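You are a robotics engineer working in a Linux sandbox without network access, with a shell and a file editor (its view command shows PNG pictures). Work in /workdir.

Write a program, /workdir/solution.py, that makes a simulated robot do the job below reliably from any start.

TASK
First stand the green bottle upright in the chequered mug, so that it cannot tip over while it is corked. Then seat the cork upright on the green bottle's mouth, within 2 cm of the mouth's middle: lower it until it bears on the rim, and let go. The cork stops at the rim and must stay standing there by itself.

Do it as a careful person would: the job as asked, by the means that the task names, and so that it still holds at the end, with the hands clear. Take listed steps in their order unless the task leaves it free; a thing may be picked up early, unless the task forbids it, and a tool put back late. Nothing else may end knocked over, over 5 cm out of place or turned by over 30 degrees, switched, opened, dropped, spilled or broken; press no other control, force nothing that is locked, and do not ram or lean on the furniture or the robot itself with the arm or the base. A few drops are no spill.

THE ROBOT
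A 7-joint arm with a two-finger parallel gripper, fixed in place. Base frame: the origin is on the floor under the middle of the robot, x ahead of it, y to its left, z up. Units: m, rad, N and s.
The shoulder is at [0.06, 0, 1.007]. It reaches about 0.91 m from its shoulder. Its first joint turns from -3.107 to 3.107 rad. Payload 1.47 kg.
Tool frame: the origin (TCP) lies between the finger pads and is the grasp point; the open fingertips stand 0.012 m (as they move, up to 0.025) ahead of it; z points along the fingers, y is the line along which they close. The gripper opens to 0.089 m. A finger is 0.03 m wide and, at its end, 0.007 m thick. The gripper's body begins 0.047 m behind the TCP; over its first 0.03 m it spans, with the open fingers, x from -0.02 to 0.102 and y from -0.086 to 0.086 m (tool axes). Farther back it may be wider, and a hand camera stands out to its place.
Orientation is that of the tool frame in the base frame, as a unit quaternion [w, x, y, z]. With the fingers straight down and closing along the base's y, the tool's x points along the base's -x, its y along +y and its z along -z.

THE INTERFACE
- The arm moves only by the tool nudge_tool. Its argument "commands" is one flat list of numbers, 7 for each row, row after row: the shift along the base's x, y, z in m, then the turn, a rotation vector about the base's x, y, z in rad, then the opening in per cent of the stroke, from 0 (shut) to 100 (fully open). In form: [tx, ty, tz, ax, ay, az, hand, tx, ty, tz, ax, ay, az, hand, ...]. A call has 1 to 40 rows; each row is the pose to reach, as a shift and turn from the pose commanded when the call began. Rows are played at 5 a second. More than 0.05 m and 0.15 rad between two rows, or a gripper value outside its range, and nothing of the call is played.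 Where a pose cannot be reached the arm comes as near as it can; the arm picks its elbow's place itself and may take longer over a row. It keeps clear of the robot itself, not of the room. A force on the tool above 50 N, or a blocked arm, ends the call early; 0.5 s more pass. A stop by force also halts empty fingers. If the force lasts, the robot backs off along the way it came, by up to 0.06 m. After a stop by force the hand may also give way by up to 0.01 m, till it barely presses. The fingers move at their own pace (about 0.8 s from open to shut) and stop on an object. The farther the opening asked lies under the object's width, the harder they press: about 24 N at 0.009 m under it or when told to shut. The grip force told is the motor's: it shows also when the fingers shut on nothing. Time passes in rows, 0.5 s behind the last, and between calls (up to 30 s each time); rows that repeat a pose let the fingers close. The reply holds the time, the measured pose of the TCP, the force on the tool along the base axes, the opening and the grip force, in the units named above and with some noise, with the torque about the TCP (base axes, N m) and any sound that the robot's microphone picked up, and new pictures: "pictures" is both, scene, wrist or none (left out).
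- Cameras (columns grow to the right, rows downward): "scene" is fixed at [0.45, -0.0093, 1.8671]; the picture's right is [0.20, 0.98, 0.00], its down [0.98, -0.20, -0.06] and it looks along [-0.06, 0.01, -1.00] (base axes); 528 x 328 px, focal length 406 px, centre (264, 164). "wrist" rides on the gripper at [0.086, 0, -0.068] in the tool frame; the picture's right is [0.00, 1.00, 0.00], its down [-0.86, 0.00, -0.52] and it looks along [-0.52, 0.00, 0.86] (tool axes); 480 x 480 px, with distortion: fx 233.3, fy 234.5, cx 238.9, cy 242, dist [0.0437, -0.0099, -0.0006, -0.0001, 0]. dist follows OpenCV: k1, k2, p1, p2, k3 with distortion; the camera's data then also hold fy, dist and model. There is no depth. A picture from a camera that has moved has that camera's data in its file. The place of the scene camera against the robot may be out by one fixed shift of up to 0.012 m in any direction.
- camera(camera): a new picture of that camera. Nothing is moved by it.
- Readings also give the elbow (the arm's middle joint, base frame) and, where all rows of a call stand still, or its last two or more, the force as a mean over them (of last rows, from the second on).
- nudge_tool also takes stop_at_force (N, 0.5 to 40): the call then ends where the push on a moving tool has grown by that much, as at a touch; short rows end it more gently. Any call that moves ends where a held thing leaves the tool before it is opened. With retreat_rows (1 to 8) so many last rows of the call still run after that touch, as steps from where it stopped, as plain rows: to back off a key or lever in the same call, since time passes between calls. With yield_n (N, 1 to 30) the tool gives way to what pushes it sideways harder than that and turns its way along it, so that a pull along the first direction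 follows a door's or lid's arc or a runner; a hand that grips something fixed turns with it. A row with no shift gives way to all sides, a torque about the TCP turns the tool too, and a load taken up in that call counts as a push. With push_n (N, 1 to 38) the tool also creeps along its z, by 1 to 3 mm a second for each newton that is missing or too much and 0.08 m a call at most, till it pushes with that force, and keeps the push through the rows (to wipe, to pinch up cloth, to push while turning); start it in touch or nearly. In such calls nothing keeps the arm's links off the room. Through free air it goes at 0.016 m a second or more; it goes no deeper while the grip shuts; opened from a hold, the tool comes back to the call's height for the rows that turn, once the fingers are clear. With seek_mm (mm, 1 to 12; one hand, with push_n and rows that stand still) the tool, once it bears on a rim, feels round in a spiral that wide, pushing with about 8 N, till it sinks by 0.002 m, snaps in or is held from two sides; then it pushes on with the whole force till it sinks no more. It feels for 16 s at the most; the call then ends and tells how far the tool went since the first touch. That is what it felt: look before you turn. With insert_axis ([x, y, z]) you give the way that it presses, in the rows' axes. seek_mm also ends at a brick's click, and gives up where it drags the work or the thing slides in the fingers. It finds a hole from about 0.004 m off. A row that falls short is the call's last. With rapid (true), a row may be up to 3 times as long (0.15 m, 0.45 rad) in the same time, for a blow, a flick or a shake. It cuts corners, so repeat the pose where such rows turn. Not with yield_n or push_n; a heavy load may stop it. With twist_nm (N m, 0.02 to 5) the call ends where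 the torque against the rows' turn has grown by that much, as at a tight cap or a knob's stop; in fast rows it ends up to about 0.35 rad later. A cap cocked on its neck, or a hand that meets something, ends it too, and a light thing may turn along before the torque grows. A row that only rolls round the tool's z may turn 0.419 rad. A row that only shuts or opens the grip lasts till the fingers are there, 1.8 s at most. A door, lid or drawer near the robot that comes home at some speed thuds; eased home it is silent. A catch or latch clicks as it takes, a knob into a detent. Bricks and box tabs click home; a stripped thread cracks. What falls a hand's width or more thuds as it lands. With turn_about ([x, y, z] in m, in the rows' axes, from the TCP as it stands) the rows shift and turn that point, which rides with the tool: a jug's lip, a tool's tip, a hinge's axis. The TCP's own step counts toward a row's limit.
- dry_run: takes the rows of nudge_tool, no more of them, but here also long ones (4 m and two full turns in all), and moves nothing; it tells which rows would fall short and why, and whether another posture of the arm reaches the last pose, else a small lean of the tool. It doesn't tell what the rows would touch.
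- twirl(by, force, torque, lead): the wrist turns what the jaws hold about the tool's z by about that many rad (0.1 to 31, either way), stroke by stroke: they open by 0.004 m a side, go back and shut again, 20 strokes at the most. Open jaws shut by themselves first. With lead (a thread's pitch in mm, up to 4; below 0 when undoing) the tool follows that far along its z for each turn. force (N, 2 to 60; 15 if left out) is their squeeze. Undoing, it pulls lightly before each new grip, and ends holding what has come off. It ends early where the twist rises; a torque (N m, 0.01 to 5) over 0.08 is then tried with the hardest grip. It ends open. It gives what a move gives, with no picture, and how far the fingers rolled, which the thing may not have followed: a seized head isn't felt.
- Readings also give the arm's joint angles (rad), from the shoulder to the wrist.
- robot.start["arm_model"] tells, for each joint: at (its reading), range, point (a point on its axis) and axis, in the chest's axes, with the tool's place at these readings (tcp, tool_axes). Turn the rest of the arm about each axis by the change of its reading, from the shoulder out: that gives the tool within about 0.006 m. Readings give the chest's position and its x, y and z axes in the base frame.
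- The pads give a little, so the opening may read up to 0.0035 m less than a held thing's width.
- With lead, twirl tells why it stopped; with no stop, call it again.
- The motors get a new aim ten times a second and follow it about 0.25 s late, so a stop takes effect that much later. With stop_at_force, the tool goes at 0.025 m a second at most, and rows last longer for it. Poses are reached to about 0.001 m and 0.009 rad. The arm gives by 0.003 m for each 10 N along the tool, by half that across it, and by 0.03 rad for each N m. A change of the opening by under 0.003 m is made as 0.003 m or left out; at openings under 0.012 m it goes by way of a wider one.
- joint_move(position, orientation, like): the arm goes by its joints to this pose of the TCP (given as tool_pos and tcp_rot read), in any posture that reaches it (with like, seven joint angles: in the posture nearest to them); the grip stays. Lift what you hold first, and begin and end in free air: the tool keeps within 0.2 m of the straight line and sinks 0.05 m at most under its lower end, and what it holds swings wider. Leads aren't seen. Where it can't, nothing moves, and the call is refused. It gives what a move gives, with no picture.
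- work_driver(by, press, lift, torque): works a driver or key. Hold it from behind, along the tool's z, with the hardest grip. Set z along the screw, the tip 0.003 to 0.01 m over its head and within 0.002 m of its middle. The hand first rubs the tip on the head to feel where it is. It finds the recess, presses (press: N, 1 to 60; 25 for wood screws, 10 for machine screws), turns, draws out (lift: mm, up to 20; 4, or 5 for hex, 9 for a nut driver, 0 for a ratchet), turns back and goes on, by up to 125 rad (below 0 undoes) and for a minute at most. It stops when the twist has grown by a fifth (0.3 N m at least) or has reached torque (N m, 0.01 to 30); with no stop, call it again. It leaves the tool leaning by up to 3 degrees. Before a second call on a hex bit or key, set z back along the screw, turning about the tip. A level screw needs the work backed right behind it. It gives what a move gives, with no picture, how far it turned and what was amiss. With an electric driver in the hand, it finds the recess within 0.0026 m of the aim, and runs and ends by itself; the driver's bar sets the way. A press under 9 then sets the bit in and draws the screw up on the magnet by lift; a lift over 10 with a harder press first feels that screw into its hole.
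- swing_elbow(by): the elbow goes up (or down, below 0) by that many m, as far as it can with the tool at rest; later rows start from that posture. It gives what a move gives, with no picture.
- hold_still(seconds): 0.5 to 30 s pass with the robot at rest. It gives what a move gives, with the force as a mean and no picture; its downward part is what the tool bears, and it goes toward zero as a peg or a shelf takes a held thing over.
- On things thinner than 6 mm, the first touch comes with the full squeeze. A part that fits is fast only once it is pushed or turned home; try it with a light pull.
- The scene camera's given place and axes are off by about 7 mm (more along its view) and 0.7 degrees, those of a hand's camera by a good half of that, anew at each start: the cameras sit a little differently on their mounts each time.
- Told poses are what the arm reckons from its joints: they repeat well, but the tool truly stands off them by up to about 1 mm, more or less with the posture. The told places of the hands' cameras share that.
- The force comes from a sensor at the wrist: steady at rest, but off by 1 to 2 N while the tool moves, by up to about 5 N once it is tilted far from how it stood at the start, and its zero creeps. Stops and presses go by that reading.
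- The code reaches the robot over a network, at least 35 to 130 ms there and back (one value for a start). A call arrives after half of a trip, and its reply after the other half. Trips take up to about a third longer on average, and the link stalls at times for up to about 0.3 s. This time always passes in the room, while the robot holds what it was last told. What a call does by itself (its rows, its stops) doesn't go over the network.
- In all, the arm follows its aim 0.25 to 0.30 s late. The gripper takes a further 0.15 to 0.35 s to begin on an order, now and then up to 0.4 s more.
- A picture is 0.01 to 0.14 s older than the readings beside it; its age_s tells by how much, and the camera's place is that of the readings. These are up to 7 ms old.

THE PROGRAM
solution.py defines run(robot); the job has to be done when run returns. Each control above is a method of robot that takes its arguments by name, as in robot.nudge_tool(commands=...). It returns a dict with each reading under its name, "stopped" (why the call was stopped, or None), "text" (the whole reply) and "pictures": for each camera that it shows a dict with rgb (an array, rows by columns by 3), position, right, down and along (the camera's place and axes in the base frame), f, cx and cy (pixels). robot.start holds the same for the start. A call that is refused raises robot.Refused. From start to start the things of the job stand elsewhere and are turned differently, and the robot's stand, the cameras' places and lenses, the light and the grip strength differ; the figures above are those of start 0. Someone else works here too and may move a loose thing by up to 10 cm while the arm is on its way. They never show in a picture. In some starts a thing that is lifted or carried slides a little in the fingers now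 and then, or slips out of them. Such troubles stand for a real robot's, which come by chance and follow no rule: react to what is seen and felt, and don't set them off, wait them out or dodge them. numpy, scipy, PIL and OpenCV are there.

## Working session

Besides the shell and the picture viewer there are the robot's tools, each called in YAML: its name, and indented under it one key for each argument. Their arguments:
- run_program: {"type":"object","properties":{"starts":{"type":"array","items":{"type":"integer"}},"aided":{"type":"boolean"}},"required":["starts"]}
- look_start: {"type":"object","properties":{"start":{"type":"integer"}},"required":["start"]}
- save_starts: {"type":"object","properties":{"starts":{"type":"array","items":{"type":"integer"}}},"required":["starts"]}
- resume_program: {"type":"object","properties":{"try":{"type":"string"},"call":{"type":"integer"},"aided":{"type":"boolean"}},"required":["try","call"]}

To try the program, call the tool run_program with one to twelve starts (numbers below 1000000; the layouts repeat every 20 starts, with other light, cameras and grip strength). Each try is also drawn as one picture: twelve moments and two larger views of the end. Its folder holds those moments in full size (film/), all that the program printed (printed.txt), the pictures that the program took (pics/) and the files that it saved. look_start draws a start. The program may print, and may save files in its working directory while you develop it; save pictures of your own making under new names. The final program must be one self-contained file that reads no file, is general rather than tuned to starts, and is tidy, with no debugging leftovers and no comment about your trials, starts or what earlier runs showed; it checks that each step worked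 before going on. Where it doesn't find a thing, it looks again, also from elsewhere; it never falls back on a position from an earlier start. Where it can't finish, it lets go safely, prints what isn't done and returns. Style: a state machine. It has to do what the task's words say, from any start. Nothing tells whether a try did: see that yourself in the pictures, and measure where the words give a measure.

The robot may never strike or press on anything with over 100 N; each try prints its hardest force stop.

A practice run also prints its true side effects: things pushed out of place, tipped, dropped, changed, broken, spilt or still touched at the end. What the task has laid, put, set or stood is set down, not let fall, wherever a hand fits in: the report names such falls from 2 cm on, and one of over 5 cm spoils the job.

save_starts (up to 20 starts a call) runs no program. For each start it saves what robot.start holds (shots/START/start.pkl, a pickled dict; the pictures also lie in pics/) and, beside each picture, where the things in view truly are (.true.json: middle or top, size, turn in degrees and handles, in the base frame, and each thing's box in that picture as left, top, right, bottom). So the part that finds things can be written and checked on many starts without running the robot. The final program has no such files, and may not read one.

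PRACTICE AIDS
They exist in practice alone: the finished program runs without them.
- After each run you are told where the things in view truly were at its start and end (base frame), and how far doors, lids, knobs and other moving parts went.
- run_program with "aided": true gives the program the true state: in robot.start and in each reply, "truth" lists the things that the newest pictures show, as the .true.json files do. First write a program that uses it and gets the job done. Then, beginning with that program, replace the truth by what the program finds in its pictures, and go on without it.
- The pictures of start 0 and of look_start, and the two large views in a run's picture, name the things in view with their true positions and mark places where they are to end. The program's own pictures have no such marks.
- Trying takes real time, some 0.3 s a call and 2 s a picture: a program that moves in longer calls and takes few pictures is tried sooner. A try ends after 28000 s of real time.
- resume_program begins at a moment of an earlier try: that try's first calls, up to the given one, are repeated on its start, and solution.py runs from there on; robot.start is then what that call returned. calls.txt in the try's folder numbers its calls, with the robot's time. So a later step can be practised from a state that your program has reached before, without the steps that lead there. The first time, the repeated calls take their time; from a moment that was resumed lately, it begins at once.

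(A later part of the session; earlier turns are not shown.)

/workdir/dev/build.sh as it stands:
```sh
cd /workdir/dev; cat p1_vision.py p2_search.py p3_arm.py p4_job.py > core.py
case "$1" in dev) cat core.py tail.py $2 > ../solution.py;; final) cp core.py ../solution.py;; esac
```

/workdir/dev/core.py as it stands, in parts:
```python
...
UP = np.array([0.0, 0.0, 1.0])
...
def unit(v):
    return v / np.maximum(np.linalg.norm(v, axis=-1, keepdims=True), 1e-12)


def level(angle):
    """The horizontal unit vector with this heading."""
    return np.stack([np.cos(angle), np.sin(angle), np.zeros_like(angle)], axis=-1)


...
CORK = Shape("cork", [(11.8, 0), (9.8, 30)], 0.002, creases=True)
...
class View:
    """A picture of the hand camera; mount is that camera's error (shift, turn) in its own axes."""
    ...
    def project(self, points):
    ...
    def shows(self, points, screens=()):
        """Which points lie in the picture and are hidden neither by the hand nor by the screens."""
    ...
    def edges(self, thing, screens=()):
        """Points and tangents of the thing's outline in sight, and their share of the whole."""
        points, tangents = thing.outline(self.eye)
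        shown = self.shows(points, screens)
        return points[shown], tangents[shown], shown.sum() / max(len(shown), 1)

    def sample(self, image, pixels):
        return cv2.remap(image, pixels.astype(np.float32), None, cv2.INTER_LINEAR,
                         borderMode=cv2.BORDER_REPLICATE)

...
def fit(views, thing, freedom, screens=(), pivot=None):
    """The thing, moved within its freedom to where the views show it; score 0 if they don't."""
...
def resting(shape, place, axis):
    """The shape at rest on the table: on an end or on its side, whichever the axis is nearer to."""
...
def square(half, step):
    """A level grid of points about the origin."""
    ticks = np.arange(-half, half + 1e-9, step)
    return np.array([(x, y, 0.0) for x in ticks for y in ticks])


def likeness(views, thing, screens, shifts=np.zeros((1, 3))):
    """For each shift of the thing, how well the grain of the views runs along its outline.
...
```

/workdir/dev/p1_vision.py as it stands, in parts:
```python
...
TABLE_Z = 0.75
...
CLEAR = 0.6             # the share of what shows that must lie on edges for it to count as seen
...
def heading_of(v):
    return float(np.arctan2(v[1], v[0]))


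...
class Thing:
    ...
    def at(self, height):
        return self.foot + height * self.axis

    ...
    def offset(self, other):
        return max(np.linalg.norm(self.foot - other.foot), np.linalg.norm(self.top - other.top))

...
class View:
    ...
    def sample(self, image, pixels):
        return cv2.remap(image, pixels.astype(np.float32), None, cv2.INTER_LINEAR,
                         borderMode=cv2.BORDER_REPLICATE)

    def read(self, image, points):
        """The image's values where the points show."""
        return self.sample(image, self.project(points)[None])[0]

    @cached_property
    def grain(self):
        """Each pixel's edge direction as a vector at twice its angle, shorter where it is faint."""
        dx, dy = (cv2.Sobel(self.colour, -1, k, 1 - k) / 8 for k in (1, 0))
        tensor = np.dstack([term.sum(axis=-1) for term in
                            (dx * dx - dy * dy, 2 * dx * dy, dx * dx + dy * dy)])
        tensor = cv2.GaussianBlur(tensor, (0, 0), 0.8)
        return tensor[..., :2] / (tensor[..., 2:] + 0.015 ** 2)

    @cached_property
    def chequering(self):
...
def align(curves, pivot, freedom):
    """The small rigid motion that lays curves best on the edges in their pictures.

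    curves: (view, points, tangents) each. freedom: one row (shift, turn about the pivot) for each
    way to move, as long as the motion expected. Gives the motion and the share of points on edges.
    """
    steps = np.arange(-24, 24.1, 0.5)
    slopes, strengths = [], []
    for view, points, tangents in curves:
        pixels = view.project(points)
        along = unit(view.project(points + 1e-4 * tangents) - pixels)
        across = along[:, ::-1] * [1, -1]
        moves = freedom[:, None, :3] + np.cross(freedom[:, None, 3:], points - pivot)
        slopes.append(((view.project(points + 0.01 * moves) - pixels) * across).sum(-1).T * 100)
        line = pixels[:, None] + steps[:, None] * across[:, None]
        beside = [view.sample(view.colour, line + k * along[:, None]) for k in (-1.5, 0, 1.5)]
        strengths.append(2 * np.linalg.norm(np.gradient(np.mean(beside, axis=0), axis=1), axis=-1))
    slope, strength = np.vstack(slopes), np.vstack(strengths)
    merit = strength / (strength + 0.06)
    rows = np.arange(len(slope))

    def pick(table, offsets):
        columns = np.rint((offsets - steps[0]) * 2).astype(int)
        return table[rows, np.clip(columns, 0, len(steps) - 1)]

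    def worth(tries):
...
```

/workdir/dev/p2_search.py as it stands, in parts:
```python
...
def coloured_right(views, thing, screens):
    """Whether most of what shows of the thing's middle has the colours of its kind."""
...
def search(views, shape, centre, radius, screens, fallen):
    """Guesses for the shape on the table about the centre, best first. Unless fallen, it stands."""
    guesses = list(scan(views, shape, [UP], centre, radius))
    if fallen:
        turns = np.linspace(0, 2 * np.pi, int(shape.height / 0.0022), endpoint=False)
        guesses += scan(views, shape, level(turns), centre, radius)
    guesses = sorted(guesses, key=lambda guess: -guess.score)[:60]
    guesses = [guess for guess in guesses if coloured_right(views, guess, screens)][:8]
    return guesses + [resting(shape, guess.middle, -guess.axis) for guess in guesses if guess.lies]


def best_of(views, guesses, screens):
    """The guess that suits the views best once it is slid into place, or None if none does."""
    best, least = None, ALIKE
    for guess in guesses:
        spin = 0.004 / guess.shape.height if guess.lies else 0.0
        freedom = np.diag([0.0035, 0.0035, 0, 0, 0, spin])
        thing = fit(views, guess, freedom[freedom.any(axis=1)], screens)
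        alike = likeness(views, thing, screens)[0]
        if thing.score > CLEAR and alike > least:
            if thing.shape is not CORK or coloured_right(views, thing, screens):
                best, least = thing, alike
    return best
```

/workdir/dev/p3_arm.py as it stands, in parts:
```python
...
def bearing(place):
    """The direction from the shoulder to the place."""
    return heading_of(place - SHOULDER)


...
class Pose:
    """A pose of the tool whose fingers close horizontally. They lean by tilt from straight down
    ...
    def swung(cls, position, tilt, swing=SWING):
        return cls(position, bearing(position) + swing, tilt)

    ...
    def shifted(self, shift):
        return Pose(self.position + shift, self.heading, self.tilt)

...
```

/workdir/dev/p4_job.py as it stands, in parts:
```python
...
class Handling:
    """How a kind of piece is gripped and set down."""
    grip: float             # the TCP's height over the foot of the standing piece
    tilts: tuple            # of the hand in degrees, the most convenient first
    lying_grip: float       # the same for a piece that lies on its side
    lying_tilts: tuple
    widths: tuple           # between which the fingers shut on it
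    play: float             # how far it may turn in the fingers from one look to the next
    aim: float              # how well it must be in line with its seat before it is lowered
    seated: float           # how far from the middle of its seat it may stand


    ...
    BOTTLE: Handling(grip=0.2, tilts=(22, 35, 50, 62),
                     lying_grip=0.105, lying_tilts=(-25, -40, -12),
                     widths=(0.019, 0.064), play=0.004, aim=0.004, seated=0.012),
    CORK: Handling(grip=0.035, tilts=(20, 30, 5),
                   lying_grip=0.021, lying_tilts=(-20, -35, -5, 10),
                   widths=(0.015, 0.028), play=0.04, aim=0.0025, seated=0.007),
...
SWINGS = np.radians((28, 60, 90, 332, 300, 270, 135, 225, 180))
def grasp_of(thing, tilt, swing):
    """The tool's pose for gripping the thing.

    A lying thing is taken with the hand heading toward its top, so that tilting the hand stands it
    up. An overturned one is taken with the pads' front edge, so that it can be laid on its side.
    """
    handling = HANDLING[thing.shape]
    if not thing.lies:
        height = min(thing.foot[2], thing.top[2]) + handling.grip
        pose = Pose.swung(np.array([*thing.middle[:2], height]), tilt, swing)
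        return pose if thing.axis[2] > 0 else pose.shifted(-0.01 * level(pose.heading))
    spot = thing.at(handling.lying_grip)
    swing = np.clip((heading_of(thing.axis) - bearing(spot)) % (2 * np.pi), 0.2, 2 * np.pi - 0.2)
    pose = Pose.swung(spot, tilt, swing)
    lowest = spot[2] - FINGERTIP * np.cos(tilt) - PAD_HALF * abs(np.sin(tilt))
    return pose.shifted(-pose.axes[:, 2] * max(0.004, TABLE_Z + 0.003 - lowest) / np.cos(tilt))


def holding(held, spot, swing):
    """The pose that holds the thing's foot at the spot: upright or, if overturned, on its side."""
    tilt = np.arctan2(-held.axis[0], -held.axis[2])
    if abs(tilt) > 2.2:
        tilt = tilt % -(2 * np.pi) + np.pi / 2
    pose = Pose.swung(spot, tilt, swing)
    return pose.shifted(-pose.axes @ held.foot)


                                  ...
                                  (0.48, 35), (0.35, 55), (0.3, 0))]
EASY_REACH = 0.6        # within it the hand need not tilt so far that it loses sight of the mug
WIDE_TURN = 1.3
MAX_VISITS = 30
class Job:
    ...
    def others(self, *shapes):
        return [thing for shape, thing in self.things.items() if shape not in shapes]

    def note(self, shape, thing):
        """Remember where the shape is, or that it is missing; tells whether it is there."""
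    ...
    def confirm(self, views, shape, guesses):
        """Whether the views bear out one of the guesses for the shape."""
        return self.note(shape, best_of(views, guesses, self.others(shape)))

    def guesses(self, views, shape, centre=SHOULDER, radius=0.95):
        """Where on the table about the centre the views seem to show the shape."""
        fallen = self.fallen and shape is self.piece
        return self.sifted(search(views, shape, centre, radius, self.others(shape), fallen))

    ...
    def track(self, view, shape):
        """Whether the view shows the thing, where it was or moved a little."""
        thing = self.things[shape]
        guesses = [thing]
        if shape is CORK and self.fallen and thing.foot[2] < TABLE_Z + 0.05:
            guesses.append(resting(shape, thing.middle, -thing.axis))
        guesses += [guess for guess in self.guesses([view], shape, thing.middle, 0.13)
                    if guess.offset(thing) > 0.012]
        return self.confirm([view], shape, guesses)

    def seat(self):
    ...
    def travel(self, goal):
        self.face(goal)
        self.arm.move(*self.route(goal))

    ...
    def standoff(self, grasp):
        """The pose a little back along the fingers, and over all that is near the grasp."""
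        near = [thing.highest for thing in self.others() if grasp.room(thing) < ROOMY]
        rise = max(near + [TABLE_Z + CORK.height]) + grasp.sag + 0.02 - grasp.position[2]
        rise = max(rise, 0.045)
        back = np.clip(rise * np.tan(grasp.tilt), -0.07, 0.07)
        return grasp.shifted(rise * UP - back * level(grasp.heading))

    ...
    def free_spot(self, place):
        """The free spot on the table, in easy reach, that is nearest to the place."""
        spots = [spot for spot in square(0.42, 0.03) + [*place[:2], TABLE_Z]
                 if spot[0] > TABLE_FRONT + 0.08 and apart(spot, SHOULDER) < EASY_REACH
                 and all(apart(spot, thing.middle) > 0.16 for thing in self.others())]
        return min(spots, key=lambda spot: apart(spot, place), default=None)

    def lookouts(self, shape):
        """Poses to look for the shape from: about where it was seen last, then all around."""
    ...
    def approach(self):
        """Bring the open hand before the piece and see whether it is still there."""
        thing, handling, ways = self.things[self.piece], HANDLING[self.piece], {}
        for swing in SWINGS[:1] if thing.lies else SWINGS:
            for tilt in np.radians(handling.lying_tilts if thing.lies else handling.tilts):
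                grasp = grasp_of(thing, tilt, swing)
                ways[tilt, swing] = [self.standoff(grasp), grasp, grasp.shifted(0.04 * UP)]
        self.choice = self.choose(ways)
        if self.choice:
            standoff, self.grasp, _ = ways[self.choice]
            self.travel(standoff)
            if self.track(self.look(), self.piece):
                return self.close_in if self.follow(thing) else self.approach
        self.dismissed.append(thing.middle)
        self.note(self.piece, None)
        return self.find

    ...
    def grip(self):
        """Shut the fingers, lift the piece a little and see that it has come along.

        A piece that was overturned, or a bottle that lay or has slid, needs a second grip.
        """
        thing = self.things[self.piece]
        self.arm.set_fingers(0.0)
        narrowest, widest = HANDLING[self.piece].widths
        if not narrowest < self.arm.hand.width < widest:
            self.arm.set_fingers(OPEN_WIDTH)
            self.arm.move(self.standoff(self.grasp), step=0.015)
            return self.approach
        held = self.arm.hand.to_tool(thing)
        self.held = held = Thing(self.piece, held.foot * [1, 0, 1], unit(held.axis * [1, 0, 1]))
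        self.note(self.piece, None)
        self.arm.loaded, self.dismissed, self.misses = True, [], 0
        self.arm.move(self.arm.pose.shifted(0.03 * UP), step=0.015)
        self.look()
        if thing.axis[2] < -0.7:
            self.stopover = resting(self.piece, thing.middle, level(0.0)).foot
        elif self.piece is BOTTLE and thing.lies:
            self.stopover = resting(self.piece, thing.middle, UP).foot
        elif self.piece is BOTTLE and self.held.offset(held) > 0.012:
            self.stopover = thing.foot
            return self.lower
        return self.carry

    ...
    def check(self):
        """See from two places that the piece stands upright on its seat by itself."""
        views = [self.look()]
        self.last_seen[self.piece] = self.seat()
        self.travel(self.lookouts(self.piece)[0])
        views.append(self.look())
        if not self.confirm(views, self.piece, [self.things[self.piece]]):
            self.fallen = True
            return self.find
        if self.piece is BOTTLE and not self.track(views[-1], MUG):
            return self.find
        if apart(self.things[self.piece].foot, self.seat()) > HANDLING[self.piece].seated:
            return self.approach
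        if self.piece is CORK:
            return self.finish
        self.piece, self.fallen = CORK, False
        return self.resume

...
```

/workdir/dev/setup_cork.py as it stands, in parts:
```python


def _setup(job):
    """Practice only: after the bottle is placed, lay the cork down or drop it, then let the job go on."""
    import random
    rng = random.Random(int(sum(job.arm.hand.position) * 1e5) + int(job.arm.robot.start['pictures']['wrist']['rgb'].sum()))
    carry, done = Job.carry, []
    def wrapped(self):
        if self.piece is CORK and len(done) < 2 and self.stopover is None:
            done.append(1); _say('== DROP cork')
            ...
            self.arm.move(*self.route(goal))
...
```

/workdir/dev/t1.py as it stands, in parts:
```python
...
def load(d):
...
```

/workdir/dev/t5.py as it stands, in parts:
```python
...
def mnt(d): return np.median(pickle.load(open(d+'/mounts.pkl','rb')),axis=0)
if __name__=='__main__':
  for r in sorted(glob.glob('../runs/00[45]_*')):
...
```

View /workdir/dev/z.png

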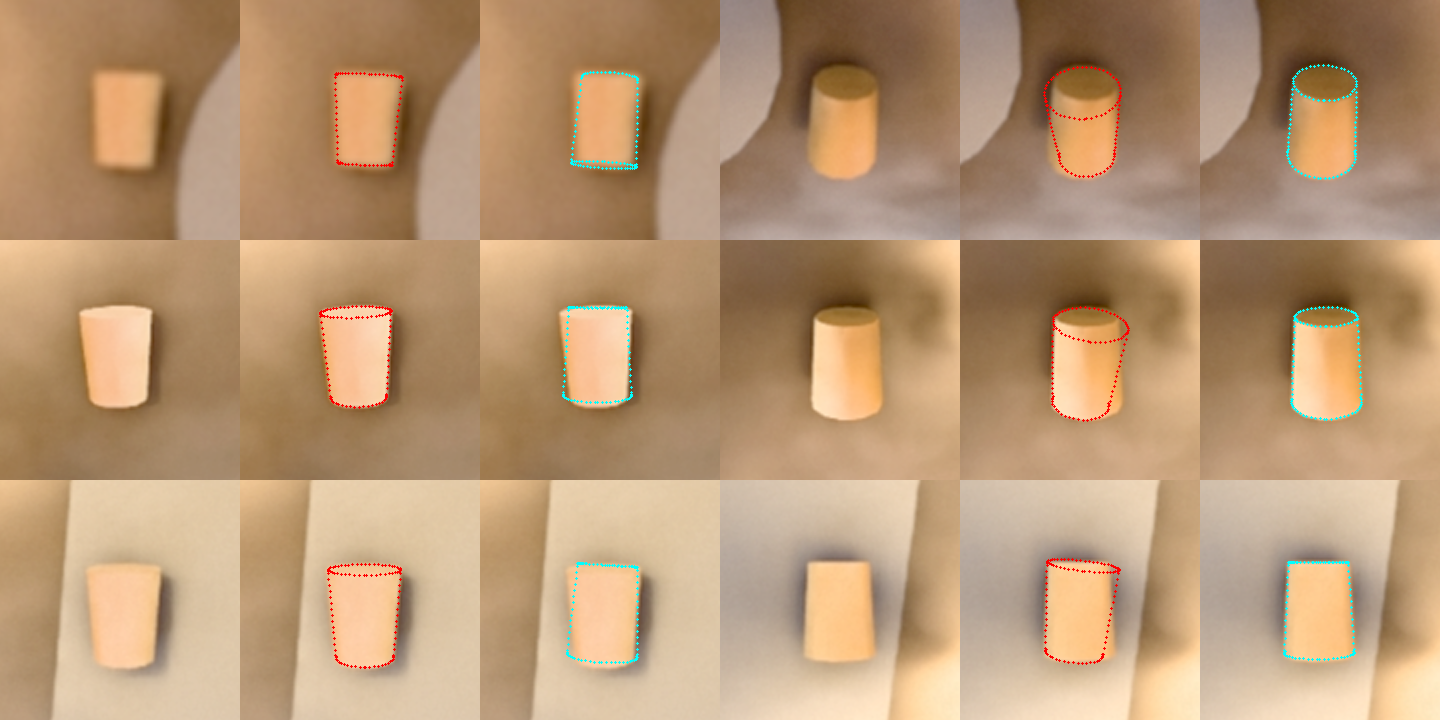

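```bash
cd /workdir/dev; cat > t20.py <<'E'
# dataset of cork views with the cork at rest on the table (true state known)
from t5 import *
D=[]
for r in sorted(glob.glob('../runs/00[5-9]_*')+glob.glob('../runs/01[2-4]_*')):
    try: L=load(r);m=mnt(r)
    except Exception: continue
    for i,e in enumerate(L):
        c=e['truth'].get('c')
        if not c or c['centre'][2]>.769 or e['tag'] not in('approach','close_in','find'): continue
        if e['w']<.08: continue
        tilt=c['tilt'];p=np.array(c['centre'])
        if tilt<3: ax=UP
        elif tilt>177: ax=-UP
        elif 90<tilt<98: ax=None
        else: continue
        v=View(e['pic'],e['hand'],m)
        if not v.shows(p[None])[0] or np.linalg.norm(v.eye-p)>.5: continue
        D.append(dict(run=r[8:],i=i,tag=e['tag'],pic=e['pic'],hand=e['hand'],m=m,p=p,ax=ax,yaw=c['yaw']))
from collections import Counter
print(Counter((d['tag'],'lies' if d['ax'] is None else d['ax'][2]) for d in D))
# thin out repeats
seen=Counter();E=[]
for d in D:
    k=(d['run'],tuple(d['p'].round(2)),tuple((d['hand'].position*25).round()));seen[k]+=1
    if seen[k]<=1 and not(d['ax'] is UP and d['tag']=='find'): E.append(d)
out=[]
for d in E:
    v=View(d['pic'],d['hand'],d['m'])
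    if d['ax'] is None:
        best=None
        for a in np.radians(np.arange(0,180,10)):
            g=resting(CORK,d['p'],level(a));s=likeness([v],g,(),square(.006,.002));
            if best is None or s.max()>best[0]: best=(s.max(),g)
        d['g']=best[1]
    else: d['g']=resting(CORK,d['p'],d['ax'])
    out.append(d)
print(Counter((d['tag'],'lies' if d['ax'] is None else d['ax'][2]) for d in out))
pickle.dump(out,open('dirset.pkl','wb'))
E
python3 t20.py; grep -h "shot.* c\[" ../runs/011_start81/log.txt | head -3; awk '/== after_slip/{c++} c>=1' ../runs/011_start81/log.txt | grep "fit cork\|==" | head -20; awk '/== release cork/{c++} c==1' ../runs/014_start52/log.txt | grep -v dry| cut -c1-170 | head -40
```

```text
Counter({('approach', 'lies'): 100, ('approach', np.float64(1.0)): 76, ('close_in', np.float64(1.0)): 70, ('find', 'lies'): 32, ('find', np.float64(1.0)): 31, ('close_in', 'lies'): 13, ('find', np.float64(-1.0)): 11, ('approach', np.float64(-1.0)): 8, ('close_in', np.float64(-1.0)): 4})
Counter({('approach', np.float64(1.0)): 74, ('close_in', np.float64(1.0)): 68, ('find', 'lies'): 30, ('approach', 'lies'): 19, ('close_in', 'lies'): 13, ('find', np.float64(-1.0)): 11, ('approach', np.float64(-1.0)): 5, ('close_in', np.float64(-1.0)): 4})
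== after_slip cork
== resume cork
== find cork
     fit cork [0.5013 0.3006 0.75  ] ax[0. 0. 1.] s0.97 l0.52 d [ -82.7  292.3 -233. ]
== resume cork
== approach cork
     fit cork [0.5546 0.3169 0.75  ] ax[0. 0. 1.] s0.97 l0.59 d [53.2 16.3  0. ]
== approach cork
     fit cork [0.5938 0.3287 0.75  ] ax[0. 0. 1.] s0.90 l0.60 d [39.2 11.8  0. ]
== approach cork
     fit cork [0.5938 0.3289 0.75  ] ax[0. 0. 1.] s0.98 l0.69 d [0.1 0.2 0. ]
== close_in cork
     fit cork [0.5927 0.3286 0.75  ] ax[0. 0. 1.] s0.99 l0.68 d [-1.1 -0.3  0. ]
== grip cork
     fit cork [0.0121 0.0004 0.0336] ax[-0.35  -0.003 -0.937] s0.95 inhand d [-0.8  0.4  0.5]
== carry cork
     fit cork [0.0118 0.0001 0.0343] ax[-0.347  0.004 -0.938] s1.00 inhand d [-0.2 -0.3  0.7]
== aim cork
     fit cork [ 0.0122 -0.0001  0.0346] ax[-0.35   0.01  -0.937] s0.98 inhand d [ 0.4 -0.2  0.2]
== lower cork
== release cork
  #147 nudge_tool t252.1 [0.566, 0.1023, 1.004] w0.0584 F[0.1, 0.7, 1.6] q[ 1.6 -1.5 -1.6  2.7 -0.  -0.5  1.6]  
  #148 nudge_tool t253.9 [0.5163, 0.0606, 1.0051] w0.0584 F[0.0, 0.7, 1.5] q[ 1.3 -1.5 -1.6  2.9 -0.  -0.3  1.6]  
  #149 nudge_tool t255.7 [0.5163, 0.0607, 1.0051] w0.0888 F[0.0, 0.6, 1.5] q[ 1.3 -1.5 -1.6  2.9 -0.  -0.3  1.6]  
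== check cork
  #150 shot 46 b[0.582, 0.113, 0.87]0 m[0.58, 0.11, 0.758] c[0.581, 0.113, 0.998]0
  #151 nudge_tool t261.6 [0.4922, 0.246, 1.1253] w0.0888 F[0.1, -0.1, 0.0] q[ 0.9  0.1 -0.4  1.5  0.   1.6  2.6]  
  #152 nudge_tool t262.6 [0.5014, 0.2511, 1.0998] w0.0888 F[0.1, -0.1, 0.1] q[ 0.9  0.1 -0.4  1.5  0.   1.5  2.6]  
  #153 shot 47 b[0.582, 0.113, 0.87]0 m[0.58, 0.11, 0.758] c[0.581, 0.113, 0.998]0
     fit None cork
== find cork
  #155 nudge_tool t263.8 [0.5013, 0.2524, 1.1003] w0.0888 F[0.1, -0.1, 0.2] q[ 0.9  0.1 -0.4  1.5  0.   1.5  2.6]  
  #156 shot 48 b[0.582, 0.113, 0.87]0 m[0.58, 0.11, 0.758] c[0.581, 0.113, 0.998]0
  #158 nudge_tool t266.2 [0.4269, 0.0812, 1.0994] w0.0888 F[0.1, 0.0, 0.0] q[ 0.8 -0.4 -0.5  2.  -0.2  1.5  2.8]  
  #159 shot 49 b[0.582, 0.113, 0.87]0 m[0.58, 0.11, 0.758] c[0.581, 0.113, 0.998]0
  #161 nudge_tool t268.6 [0.5667, -0.041, 1.1006] w0.0888 F[0.0, -0.1, 0.0] q[ 0.6  0.2 -0.7  1.5  0.1  1.5  2.6]  
  #162 shot 50 b[0.582, 0.113, 0.87]0 m[0.58, 0.11, 0.758] c[0.581, 0.113, 0.998]0
     search cork 0.25 True 3 15 4.9s
     fit cork [0.5816 0.1147 0.983 ] ax[0. 0. 1.] s0.84 l0.33 d [-1.2 -1.6  0. ]
== resume cork
== approach cork
  #164 nudge_tool t276.6 [0.5687, 0.1041, 1.0632] w0.0888 F[0.3, 0.2, 0.1] q[ 0.7 -0.1 -0.6  2.   0.1  1.   2.5]  
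  #165 shot 51 b[0.582, 0.113, 0.87]0 m[0.58, 0.11, 0.758] c[0.581, 0.113, 0.998]0
     fit cork [0.5807 0.1127 0.983 ] ax[0. 0. 1.] s0.89 l0.64 d [-0.9 -2.   0. ]
== close_in cork
  #166 nudge_tool t280.0 [0.5809, 0.1133, 1.0175] w0.0888 F[0.3, 0.1, 0.2] q[ 0.7 -0.  -0.6  2.   0.2  0.8  2.5]  
  #167 shot 52 b[0.582, 0.113, 0.87]0 m[0.58, 0.11, 0.758] c[0.581, 0.113, 0.998]0
     fit cork [0.5801 0.1122 0.983 ] ax[0. 0. 1.] s1.00 l0.68 d [-0.6 -0.5  0. ]
== grip cork
  #168 nudge_tool t283.2 [0.5809, 0.1124, 1.0181] w0.0224 F[0.2, 0.1, 0.2] q[ 0.7 -0.  -0.6  2.   0.2  0.8  2.5]  
  #169 nudge_tool t284.6 [0.5808, 0.1124, 1.0475] w0.0224 F[0.2, 0.2, 0.1] q[ 0.7 -0.1 -0.6  2.   0.2  0.9  2.5]  
  #170 shot 53 b[0.582, 0.113, 0.87]0 m[0.58, 0.11, 0.758] c[0.581, 0.113, 1.028]0
     fit cork [ 0.0112 -0.0003  0.0338] ax[-0.33  -0.002 -0.944] s1.00 inhand d [-1.5 -0.3  1.1]
== carry cork
  #172 nudge_tool t286.0 [0.5822, 0.1169, 1.0591] w0.0224 F[0.1, 0.2, 0.1] q[ 0.7 -0.  -0.6  1.9  0.2  1.   2.5]  
  #173 shot 54 b[0.582, 0.113, 0.87]0 m[0.58, 0.11, 0.758] c[0.583, 0.117, 1.039]1
     fit cork [ 0.0111 -0.0004  0.0338] ax[-0.333 -0.004 -0.943] s1.00 inhand d [-0.1 -0.1 -0.1]
     fit ed mug [0.5803 0.1096 0.75  ] ax[0. 0. 1.] s0.98 l0.71 d [ 0.6 -2.4  0. ]
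     fit bottle [0.582  0.1138 0.758 ] ax[0. 0. 1.] s0.97 l0.74 d [-0.9 -2.5  0. ]
== aim cork
```

```bash
cd /workdir/dev; cat > t21.py <<'E'
from t5 import *
D=pickle.load(open('dirset.pkl','rb'))
def prof(view,thing,only_sides):
    points,tangents,_=view.edges(thing)
    if only_sides:
        k=np.abs(tangents@thing.axis)>.9;points,tangents=points[k],tangents[k]
    if not len(points): return np.zeros((0,13))
    pixels=view.project(points);along=unit(view.project(points+1e-4*tangents)-pixels);across=along[:,::-1]*[1,-1]
    steps=np.arange(-3,3.1,.5)
    line=pixels[:,None]+steps[:,None]*across[:,None]
    col=view.sample(view.colour,line)
    return 2*np.linalg.norm(np.gradient(col,axis=1),axis=-1)
def measures(v,t):
    s=prof(v,t,True);a=prof(v,t,False)
    if not len(s): s=np.zeros((1,13))
    if not len(a): a=np.zeros((1,13))
    return np.array([likeness([v],t,())[0],t.score,(s[:,6]/(s.max(1)+.02)).mean(),(a[:,6]/(a.max(1)+.02)).mean(),(s[:,6]/(s[:,6]+.06)).mean(),(a[:,6]/(a[:,6]+.06)).mean(),s[:,6].mean()*5])
def place(v,g):
    spin=.004/.03 if g.lies else 0
    fr=np.diag([.0035,.0035,0,0,0,spin]);return fit([v],g,fr[fr.any(axis=1)])
if __name__=='__main__':
  from collections import defaultdict
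  R=defaultdict(list)
  for d in D:
    v=View(d['pic'],d['hand'],d['m']);g=d['g']
    if g.lies and g.axis[0]<0: g=resting(CORK,g.middle,-g.axis)
    g.shape=CORK
    A,B=place(v,g),place(v,resting(CORK,g.middle,-g.axis))
    diff=measures(v,A)-measures(v,B);dist=np.linalg.norm(v.eye-d['p'])
    if g.lies: print(d['run'],d['i'],d['tag'],d['p'].round(3)*1000,round(dist,2),diff)
    else: R[d['tag'],g.axis[2]].append(diff)
  for k,a in R.items():
    a=np.array(a);print(k,len(a),'mean',a.mean(0),'min',a.min(0),'wrong',(a<=0).sum(0))
E
python3 t21.py
```

```text
005_start31 15 find [647. 292. 761.] 0.46 [-0.02  0.   -0.17 -0.29 -0.05 -0.1  -0.27]
006_start40 14 find [572. 342. 761.] 0.44 [-0.09 -0.11 -0.09 -0.13 -0.02 -0.07 -0.04]
006_start40 15 find [572. 342. 761.] 0.46 [ 0.    0.06 -0.18 -0.05 -0.06 -0.01 -0.24]
007_start40 17 approach [696. 331. 761.] 0.17 [-0.15 -0.08 -0.2  -0.27 -0.09 -0.14 -0.43]
007_start40 18 close_in [696. 331. 761.] 0.13 [-0.11 -0.12 -0.33 -0.11 -0.16 -0.06 -1.25]
007_start45 20 find [569. 380. 761.] 0.45 [-0.01 -0.23 -0.13 -0.06 -0.05 -0.05 -0.11]
007_start45 24 find [569. 380. 761.] 0.45 [ 0.01 -0.11 -0.13 -0.07 -0.06 -0.05 -0.13]
007_start45 35 approach [569. 380. 761.] 0.16 [-0.08 -0.08 -0.4  -0.2  -0.19 -0.08 -0.97]
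007_start45 36 close_in [569. 380. 761.] 0.12 [-0.2  -0.15 -0.21 -0.26 -0.18 -0.19 -0.91]
007_start45 38 find [553. 377. 761.] 0.44 [ 0.04  0.1  -0.2  -0.   -0.11  0.04 -0.14]
007_start45 42 find [553. 377. 761.] 0.44 [ 0.17  0.3  -0.04  0.13 -0.01  0.14 -0.01]
007_start45 45 approach [553. 377. 761.] 0.16 [-0.08 -0.   -0.33 -0.24 -0.14 -0.08 -0.9 ]
007_start45 46 close_in [553. 377. 761.] 0.12 [-0.26 -0.26 -0.23 -0.25 -0.24 -0.2  -0.9 ]
007_start52 14 find [528. 432. 761.] 0.46 [ 0.16  0.14 -0.05  0.12 -0.03  0.08  0.02]
007_start52 16 find [528. 432. 761.] 0.49 [0.07 0.08 0.19 0.2  0.07 0.08 0.52]
007_start52 17 approach [528. 432. 761.] 0.15 [0.33 0.32 0.33 0.36 0.24 0.27 0.96]
007_start52 18 close_in [528. 432. 761.] 0.11 [0.43 0.47 0.51 0.4  0.32 0.36 1.03]
007_start55 24 approach [580. 335. 761.] 0.15 [0.32 0.21 0.22 0.23 0.18 0.18 0.23]
007_start55 25 close_in [580. 335. 761.] 0.12 [0.38 0.42 0.2  0.29 0.19 0.25 0.28]
007_start58 14 find [650. 272. 761.] 0.48 [0.04 0.1  0.11 0.17 0.05 0.07 0.31]
007_start58 16 find [650. 272. 761.] 0.49 [ 0.   -0.08  0.08  0.02  0.03  0.01  0.13]
007_start58 17 approach [650. 272. 761.] 0.16 [0.3  0.45 0.18 0.28 0.17 0.22 0.38]
007_start58 18 close_in [650. 272. 761.] 0.12 [0.44 0.44 0.29 0.37 0.2  0.28 0.34]
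007_start58 30 approach [503. 328. 761.] 0.16 [ 0.08 -0.04  0.41  0.2   0.2   0.07  1.3 ]
007_start58 31 close_in [503. 328. 761.] 0.12 [0.22 0.23 0.19 0.22 0.17 0.19 0.73]
014_start141 14 find [644. 210. 761.] 0.46 [-0.07 -0.11 -0.13 -0.2  -0.02 -0.1  -0.19]
014_start141 16 find [644. 210. 761.] 0.47 [-0.05  0.18 -0.02 -0.01  0.06  0.07  0.13]
014_start141 17 approach [644. 210. 761.] 0.34 [ 0.1  -0.06 -0.17 -0.12 -0.03 -0.04 -0.34]
014_start141 18 approach [644. 210. 761.] 0.15 [-0.24 -0.27 -0.22 -0.29 -0.11 -0.17 -0.47]
014_start143 24 approach [527. 344. 761.] 0.16 [ 0.05 -0.03  0.5   0.16  0.19  0.08  1.79]
014_start143 25 close_in [527. 344. 761.] 0.12 [0.2  0.18 0.24 0.25 0.18 0.18 1.11]
014_start143 27 find [608. 334. 761.] 0.47 [ 0.07  0.03  0.2  -0.04  0.04  0.01  0.53]
014_start143 29 find [608. 334. 761.] 0.49 [-0.12 -0.08 -0.05 -0.11  0.   -0.04 -0.08]
014_start143 30 approach [608. 334. 761.] 0.16 [0.11 0.02 0.47 0.24 0.23 0.11 1.62]
014_start143 31 close_in [608. 334. 761.] 0.12 [0.22 0.15 0.2  0.25 0.17 0.19 1.08]
014_start148 14 find [574. 321. 761.] 0.45 [-0.07  0.05 -0.26 -0.24 -0.09 -0.09 -0.59]
014_start148 16 find [574. 321. 761.] 0.48 [ 0.05  0.   -0.11 -0.05 -0.04 -0.   -0.14]
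014_start148 17 approach [574. 321. 761.] 0.16 [ 0.02  0.04 -0.48 -0.27 -0.24 -0.1  -1.54]
014_start148 18 approach [574. 321. 761.] 0.15 [-0.28 -0.28 -0.13 -0.22 -0.1  -0.18 -0.16]
014_start156 18 find [537. 183. 763.] 0.43 [-0.08 -0.15 -0.21 -0.16 -0.1  -0.09 -0.27]
014_start156 19 find [537. 183. 763.] 0.47 [ 0.09  0.    0.07 -0.01  0.02  0.01  0.1 ]
014_start156 20 find [537. 183. 763.] 0.45 [-0.06 -0.05 -0.01 -0.03 -0.03 -0.01  0.04]
014_start156 21 approach [537. 183. 763.] 0.15 [ 0.    0.01 -0.24 -0.15 -0.11 -0.06 -0.33]
014_start156 22 approach [537. 183. 763.] 0.15 [-0.31 -0.26 -0.36 -0.3  -0.14 -0.19 -0.54]
014_start45 24 find [633. 332. 761.] 0.48 [0.03 0.04 0.2  0.17 0.09 0.06 0.25]
014_start45 26 find [633. 332. 761.] 0.5 [0.05 0.   0.11 0.09 0.04 0.03 0.13]
014_start45 27 approach [633. 332. 761.] 0.15 [0.25 0.27 0.31 0.29 0.22 0.2  0.5 ]
014_start45 28 close_in [633. 332. 761.] 0.12 [0.4  0.47 0.29 0.34 0.18 0.27 0.23]
014_start47 14 find [634. 209. 761.] 0.46 [0.06 0.12 0.3  0.27 0.1  0.11 0.59]
014_start47 16 find [634. 209. 761.] 0.48 [0.06 0.16 0.1  0.07 0.06 0.04 0.11]
014_start47 17 approach [634. 209. 761.] 0.15 [0.25 0.22 0.14 0.15 0.11 0.1  0.06]
014_start47 18 close_in [634. 209. 761.] 0.11 [0.4  0.35 0.33 0.38 0.2  0.27 0.65]
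014_start47 20 find [539. 275. 761.] 0.42 [ 0.08 -0.02  0.17 -0.03  0.05  0.    0.39]
014_start47 21 find [539. 275. 761.] 0.48 [ 0.01 -0.04 -0.02  0.05 -0.02  0.01 -0.03]
014_start47 22 find [539. 275. 761.] 0.49 [0.1  0.04 0.18 0.15 0.04 0.06 0.41]
014_start47 23 approach [539. 275. 761.] 0.16 [0.2  0.11 0.47 0.28 0.24 0.13 1.82]
014_start47 24 close_in [539. 275. 761.] 0.12 [0.28 0.23 0.2  0.2  0.24 0.22 1.33]
014_start52 37 find [553. 334. 761.] 0.44 [0.1  0.01 0.32 0.3  0.13 0.15 0.63]
014_start52 38 find [553. 334. 761.] 0.49 [0.12 0.12 0.05 0.21 0.04 0.1  0.09]
014_start52 39 find [553. 334. 761.] 0.47 [0.   0.01 0.23 0.2  0.08 0.05 0.41]
014_start52 40 approach [553. 334. 761.] 0.15 [0.13 0.25 0.17 0.21 0.12 0.15 0.1 ]
014_start52 41 close_in [553. 334. 761.] 0.12 [0.28 0.38 0.25 0.27 0.16 0.22 0.26]
('approach', np.float64(1.0)) 74 mean [0.27 0.2  0.44 0.4  0.23 0.24 0.8 ] min [0.05 0.11 0.18 0.19 0.09 0.13 0.28] wrong [0 0 0 0 0 0 0]
('close_in', np.float64(1.0)) 68 mean [0.27 0.34 0.33 0.38 0.22 0.27 0.46] min [ 0.01  0.24  0.04 -0.02  0.08  0.06  0.19] wrong [0 0 0 1 0 0 0]
('find', np.float64(-1.0)) 11 mean [0.08 0.02 0.15 0.24 0.07 0.11 0.35] min [-0.03 -0.02  0.03  0.16  0.03  0.04  0.11] wrong [1 3 0 0 0 0 0]
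('approach', np.float64(-1.0)) 5 mean [0.26 0.23 0.37 0.4  0.2  0.26 0.6 ] min [0.21 0.17 0.3  0.36 0.18 0.22 0.3 ] wrong [0 0 0 0 0 0 0]
('close_in', np.float64(-1.0)) 4 mean [0.31 0.23 0.28 0.32 0.17 0.22 0.39] min [0.25 0.16 0.25 0.26 0.16 0.2  0.29] wrong [0 0 0 0 0 0 0]
```

```bash
cd /workdir/dev; mkdir -p bak; cp p1_vision.py p2_search.py p3_arm.py p4_job.py bak/; python3 - <<'E'
def sub(f, pairs):
    s=open(f).read()
    for a,b in pairs:
        assert s.count(a)==1,(f,a,s.count(a))
        s=s.replace(a,b)
    open(f,'w').write(s)
sub('p1_vision.py',[
('''    @cached_property
    def grain(self):
''','''    def trace(self, points, tangents):
        """Where the points of a curve show, and the picture's directions along and across it."""
        pixels = self.project(points)
        along = unit(self.project(points + 1e-4 * tangents) - pixels)
        return pixels, along, along[:, ::-1] * [1, -1]

    def contrast(self, points, tangents, steps):
        """How strong an edge runs beside each point of a curve, at half-pixel steps across it."""
        pixels, along, across = self.trace(points, tangents)
        line = pixels[:, None] + steps[:, None] * across[:, None]
        colour = [self.sample(self.colour, line + k * along[:, None]) for k in (-1.5, 0, 1.5)]
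        return 2 * np.linalg.norm(np.gradient(np.mean(colour, axis=0), axis=1), axis=-1)

    @cached_property
    def grain(self):
'''),
('''        pixels = view.project(points)
        along = unit(view.project(points + 1e-4 * tangents) - pixels)
        across = along[:, ::-1] * [1, -1]
        moves =''','''        pixels, _, across = view.trace(points, tangents)
        moves ='''),
('''        line = pixels[:, None] + steps[:, None] * across[:, None]
        beside = [view.sample(view.colour, line + k * along[:, None]) for k in (-1.5, 0, 1.5)]
        strengths.append(2 * np.linalg.norm(np.gradient(np.mean(beside, axis=0), axis=1), axis=-1))
''','''        strengths.append(view.contrast(points, tangents, steps))
'''),
])
sub('p2_search.py',[
('''        pixels = view.project(points)
        x, y = unit(view.project(points + 1e-4 * tangents) - pixels).T
''','''        pixels, directions, _ = view.trace(points, tangents)
        x, y = directions.T
'''),
('''    guesses = [guess for guess in guesses if coloured_right(views, guess, screens)][:8]
    return guesses + [resting(shape, guess.middle, -guess.axis) for guess in guesses if guess.lies]
''','''    return [guess for guess in guesses if coloured_right(views, guess, screens)][:8]


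def settle(views, guess, screens):
    """The guess, slid level into the place where the views show it."""
    spin = 0.004 / guess.shape.height if guess.lies else 0.0
    freedom = np.diag([0.0035, 0.0035, 0, 0, 0, spin])
    return fit(views, guess, freedom[freedom.any(axis=1)], screens)
'''),
('''    """The guess that suits the views best once it is slid into place, or None if none does."""''',
 '''    """The guess that suits the views best once it is settled, or None if none does."""'''),
('''        spin = 0.004 / guess.shape.height if guess.lies else 0.0
        freedom = np.diag([0.0035, 0.0035, 0, 0, 0, spin])
        thing = fit(views, guess, freedom[freedom.any(axis=1)], screens)
''','''        thing = settle(views, guess, screens)
'''),
('''                best, least = thing, alike
    return best
''','''                best, least = thing, alike
    return best


def right_way_round(views, thing, screens):
    """The thing on the table or its reverse: the one whose tapered sides lie better on edges."""
    def snugness(thing):
        shares = [0.0]
        for view in views:
            points, tangents, _ = view.edges(thing, screens)
            sides = np.abs(tangents @ thing.axis) > 0.9
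            if sides.any():
                strength = view.contrast(points[sides], tangents[sides], np.linspace(-3, 3, 13))
                shares.extend(strength[:, 6] / (strength.max(axis=1) + 0.02))
        return np.mean(shares)

    reverse = settle(views, resting(thing.shape, thing.middle, -thing.axis), screens)
    return max(thing, reverse, key=snugness) if reverse.score > CLEAR else thing
'''),
])
sub('p4_job.py',[
('''    lying_tilts: tuple
''','''    lying_ways: tuple       # tilts, each with the hand's heading counted from the piece's axis
'''),
("lying_grip=0.105, lying_tilts=(-25, -40, -12),","lying_grip=0.105, lying_ways=((-25, 0), (-40, 0), (-12, 0)),"),
("lying_grip=0.021, lying_tilts=(-20, -35, -5, 10),","""lying_grip=0.021, lying_ways=((-20, 0), (-35, 0), (-5, 0), (10, 0), (-50, 0),
                                                 (-35, 180), (-50, 180)),"""),
('''    A lying thing is taken with the hand heading toward its top, so that tilting the hand stands it
    up. An overturned one is taken with the pads' front edge, so that it can be laid on its side.
''','''    For a lying thing the swing counts from its axis; at 0, tilting the hand will stand it up. An
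    overturned thing is taken with the pads' front edge, so that it can be laid on its side.
'''),
('''    spot = thing.at(handling.lying_grip)
    swing = np.clip((heading_of(thing.axis) - bearing(spot)) % (2 * np.pi), 0.2, 2 * np.pi - 0.2)
    pose = Pose.swung(spot, tilt, swing)
''','''    heading = heading_of(thing.axis) + swing
    spot = thing.middle + (handling.lying_grip - thing.shape.height / 2) * level(heading)
    swing = np.clip((heading - bearing(spot)) % (2 * np.pi), 0.2, 2 * np.pi - 0.2)
    pose = Pose.swung(spot, tilt, swing)
'''),
('''def holding(held, spot, swing):
    """The pose that holds the thing's foot at the spot: upright or, if overturned, on its side."""
    tilt = np.arctan2(-held.axis[0], -held.axis[2])
    if abs(tilt) > 2.2:
''','''def can_stand(held):
    """Whether the held thing (tool frame) can be stood up without pointing the fingers up."""
    return held.axis[2] < 0.4


def holding(held, spot, swing):
    """The pose that holds the thing's foot at the spot: upright if it can, else on its side."""
    tilt = np.arctan2(-held.axis[0], -held.axis[2])
    if not can_stand(held):
'''),
("EASY_REACH = 0.6        # within it the hand need not tilt so far that it loses sight of the mug\n",
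 "EASY_REACH = 0.55       # from the shoulder: within it a piece can be gripped in any way\n"),
('''        return self.note(shape, best_of(views, guesses, self.others(shape)))
''','''        thing = best_of(views, guesses, self.others(shape))
        if thing and shape is CORK and self.fallen and thing.foot[2] < TABLE_Z + 0.05:
            thing = right_way_round(views, thing, self.others(shape))
        return self.note(shape, thing)
'''),
('''        guesses = [thing]
        if shape is CORK and self.fallen and thing.foot[2] < TABLE_Z + 0.05:
            guesses.append(resting(shape, thing.middle, -thing.axis))
        guesses += [guess for guess in self.guesses([view], shape, thing.middle, 0.13)
                    if guess.offset(thing) > 0.012]
        return self.confirm([view], shape, guesses)
''','''        elsewhere = [guess for guess in self.guesses([view], shape, thing.middle, 0.13)
                     if guess.offset(thing) > 0.012]
        return self.confirm([view], shape, [thing] + elsewhere)
'''),
('''        spots = [spot for spot in square(0.42, 0.03) + [*place[:2], TABLE_Z]
                 if spot[0]''','''        place = np.array([*place[:2], TABLE_Z])
        spots = [spot for spot in place + square(0.42, 0.03)
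                 if spot[0]'''),
("default=None)\n\n    def lookouts","default=place)\n\n    def lookouts"),
('''        for swing in SWINGS[:1] if thing.lies else SWINGS:
            for tilt in np.radians(handling.lying_tilts if thing.lies else handling.tilts):
                grasp = grasp_of(thing, tilt, swing)
                ways[tilt, swing] = [self.standoff(grasp), grasp, grasp.shifted(0.04 * UP)]
''','''        standing_ways = [(tilt, swing) for swing in SWINGS for tilt in np.radians(handling.tilts)]
        for tilt, swing in np.radians(handling.lying_ways) if thing.lies else standing_ways:
            grasp = grasp_of(thing, tilt, swing)
            ways[tilt, swing] = [self.standoff(grasp), grasp, grasp.shifted(0.04 * UP)]
'''),
('''        if thing.axis[2] < -0.7:
            self.stopover = resting(self.piece, thing.middle, level(0.0)).foot
''','''        if not can_stand(self.held):
            self.stopover = resting(self.piece, self.free_spot(thing.middle), level(0.0)).foot
'''),
("A piece that was overturned, or a bottle that lay or has slid, needs a second grip.","A piece held the wrong way round, or a bottle that lay or has slid, needs a second grip."),
('''        self.travel(self.lookouts(self.piece)[0])
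        views.append''','''        self.travel(self.lookouts(self.piece)[1])
        views.append'''),
])
E
sh build.sh dev setup_cork.py; cat > t22.py <<'E'
from t5 import *
D=pickle.load(open('dirset.pkl','rb'))
from collections import defaultdict
R=defaultdict(list)
for d in D:
    v=View(d['pic'],d['hand'],d['m']);g=d['g'];g.shape=CORK
    if g.lies and g.axis[0]<0: g=resting(CORK,g.middle,-g.axis)
    o=[]
    for h in (g,resting(CORK,g.middle,-g.axis)):
        t=best_of([v],[h],());o.append('?' if t is None else '+' if right_way_round([v],t,()).axis@g.axis>0 else '-')
    if g.lies: R[d['run'],tuple(d['p'].round(2))].append(d['tag'][0]+''.join(o))
    else: R[d['tag'],g.axis[2]].append(''.join(o))
from collections import Counter
for k,a in R.items(): print(k[0],a if len(a)<6 else Counter(a))
E
python3 t22.py
```

```text
approach Counter({'++': 73, '+?': 1})
close_in Counter({'++': 60, '+?': 8})
005_start31 ['f--']
006_start40 ['f??', 'f??']
007_start40 ['a--', 'c--']
007_start45 ['f??', 'f??', 'a--', 'c--']
007_start45 ['f??', 'f-?', 'a--', 'c--']
007_start52 ['f-?', 'f++', 'a++', 'c+?']
find Counter({'++': 6, '+?': 3, '??': 1, '-?': 1})
approach ['++', '++', '++', '++', '++']
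close_in ['+?', '++', '++', '++']
007_start55 ['a++', 'c+?']
007_start58 ['f++', 'f++', 'a+?', 'c+?']
007_start58 ['a++', 'c++']
014_start141 ['f??', 'f??', 'a--', 'a--']
014_start143 ['a++', 'c++']
014_start143 ['f++', 'f?-', 'a++', 'c++']
014_start148 ['f?-', 'f-?', 'a--', 'a--']
014_start156 ['f--', 'f+?', 'f??', 'a--', 'a--']
014_start45 ['f++', 'f++', 'a++', 'c+?']
014_start47 ['f++', 'f+?', 'a++', 'c++']
014_start47 ['f++', 'f??', 'f+?', 'a++', 'c++']
014_start52 ['f++', 'f+?', 'f++', 'a+?', 'c++']
```

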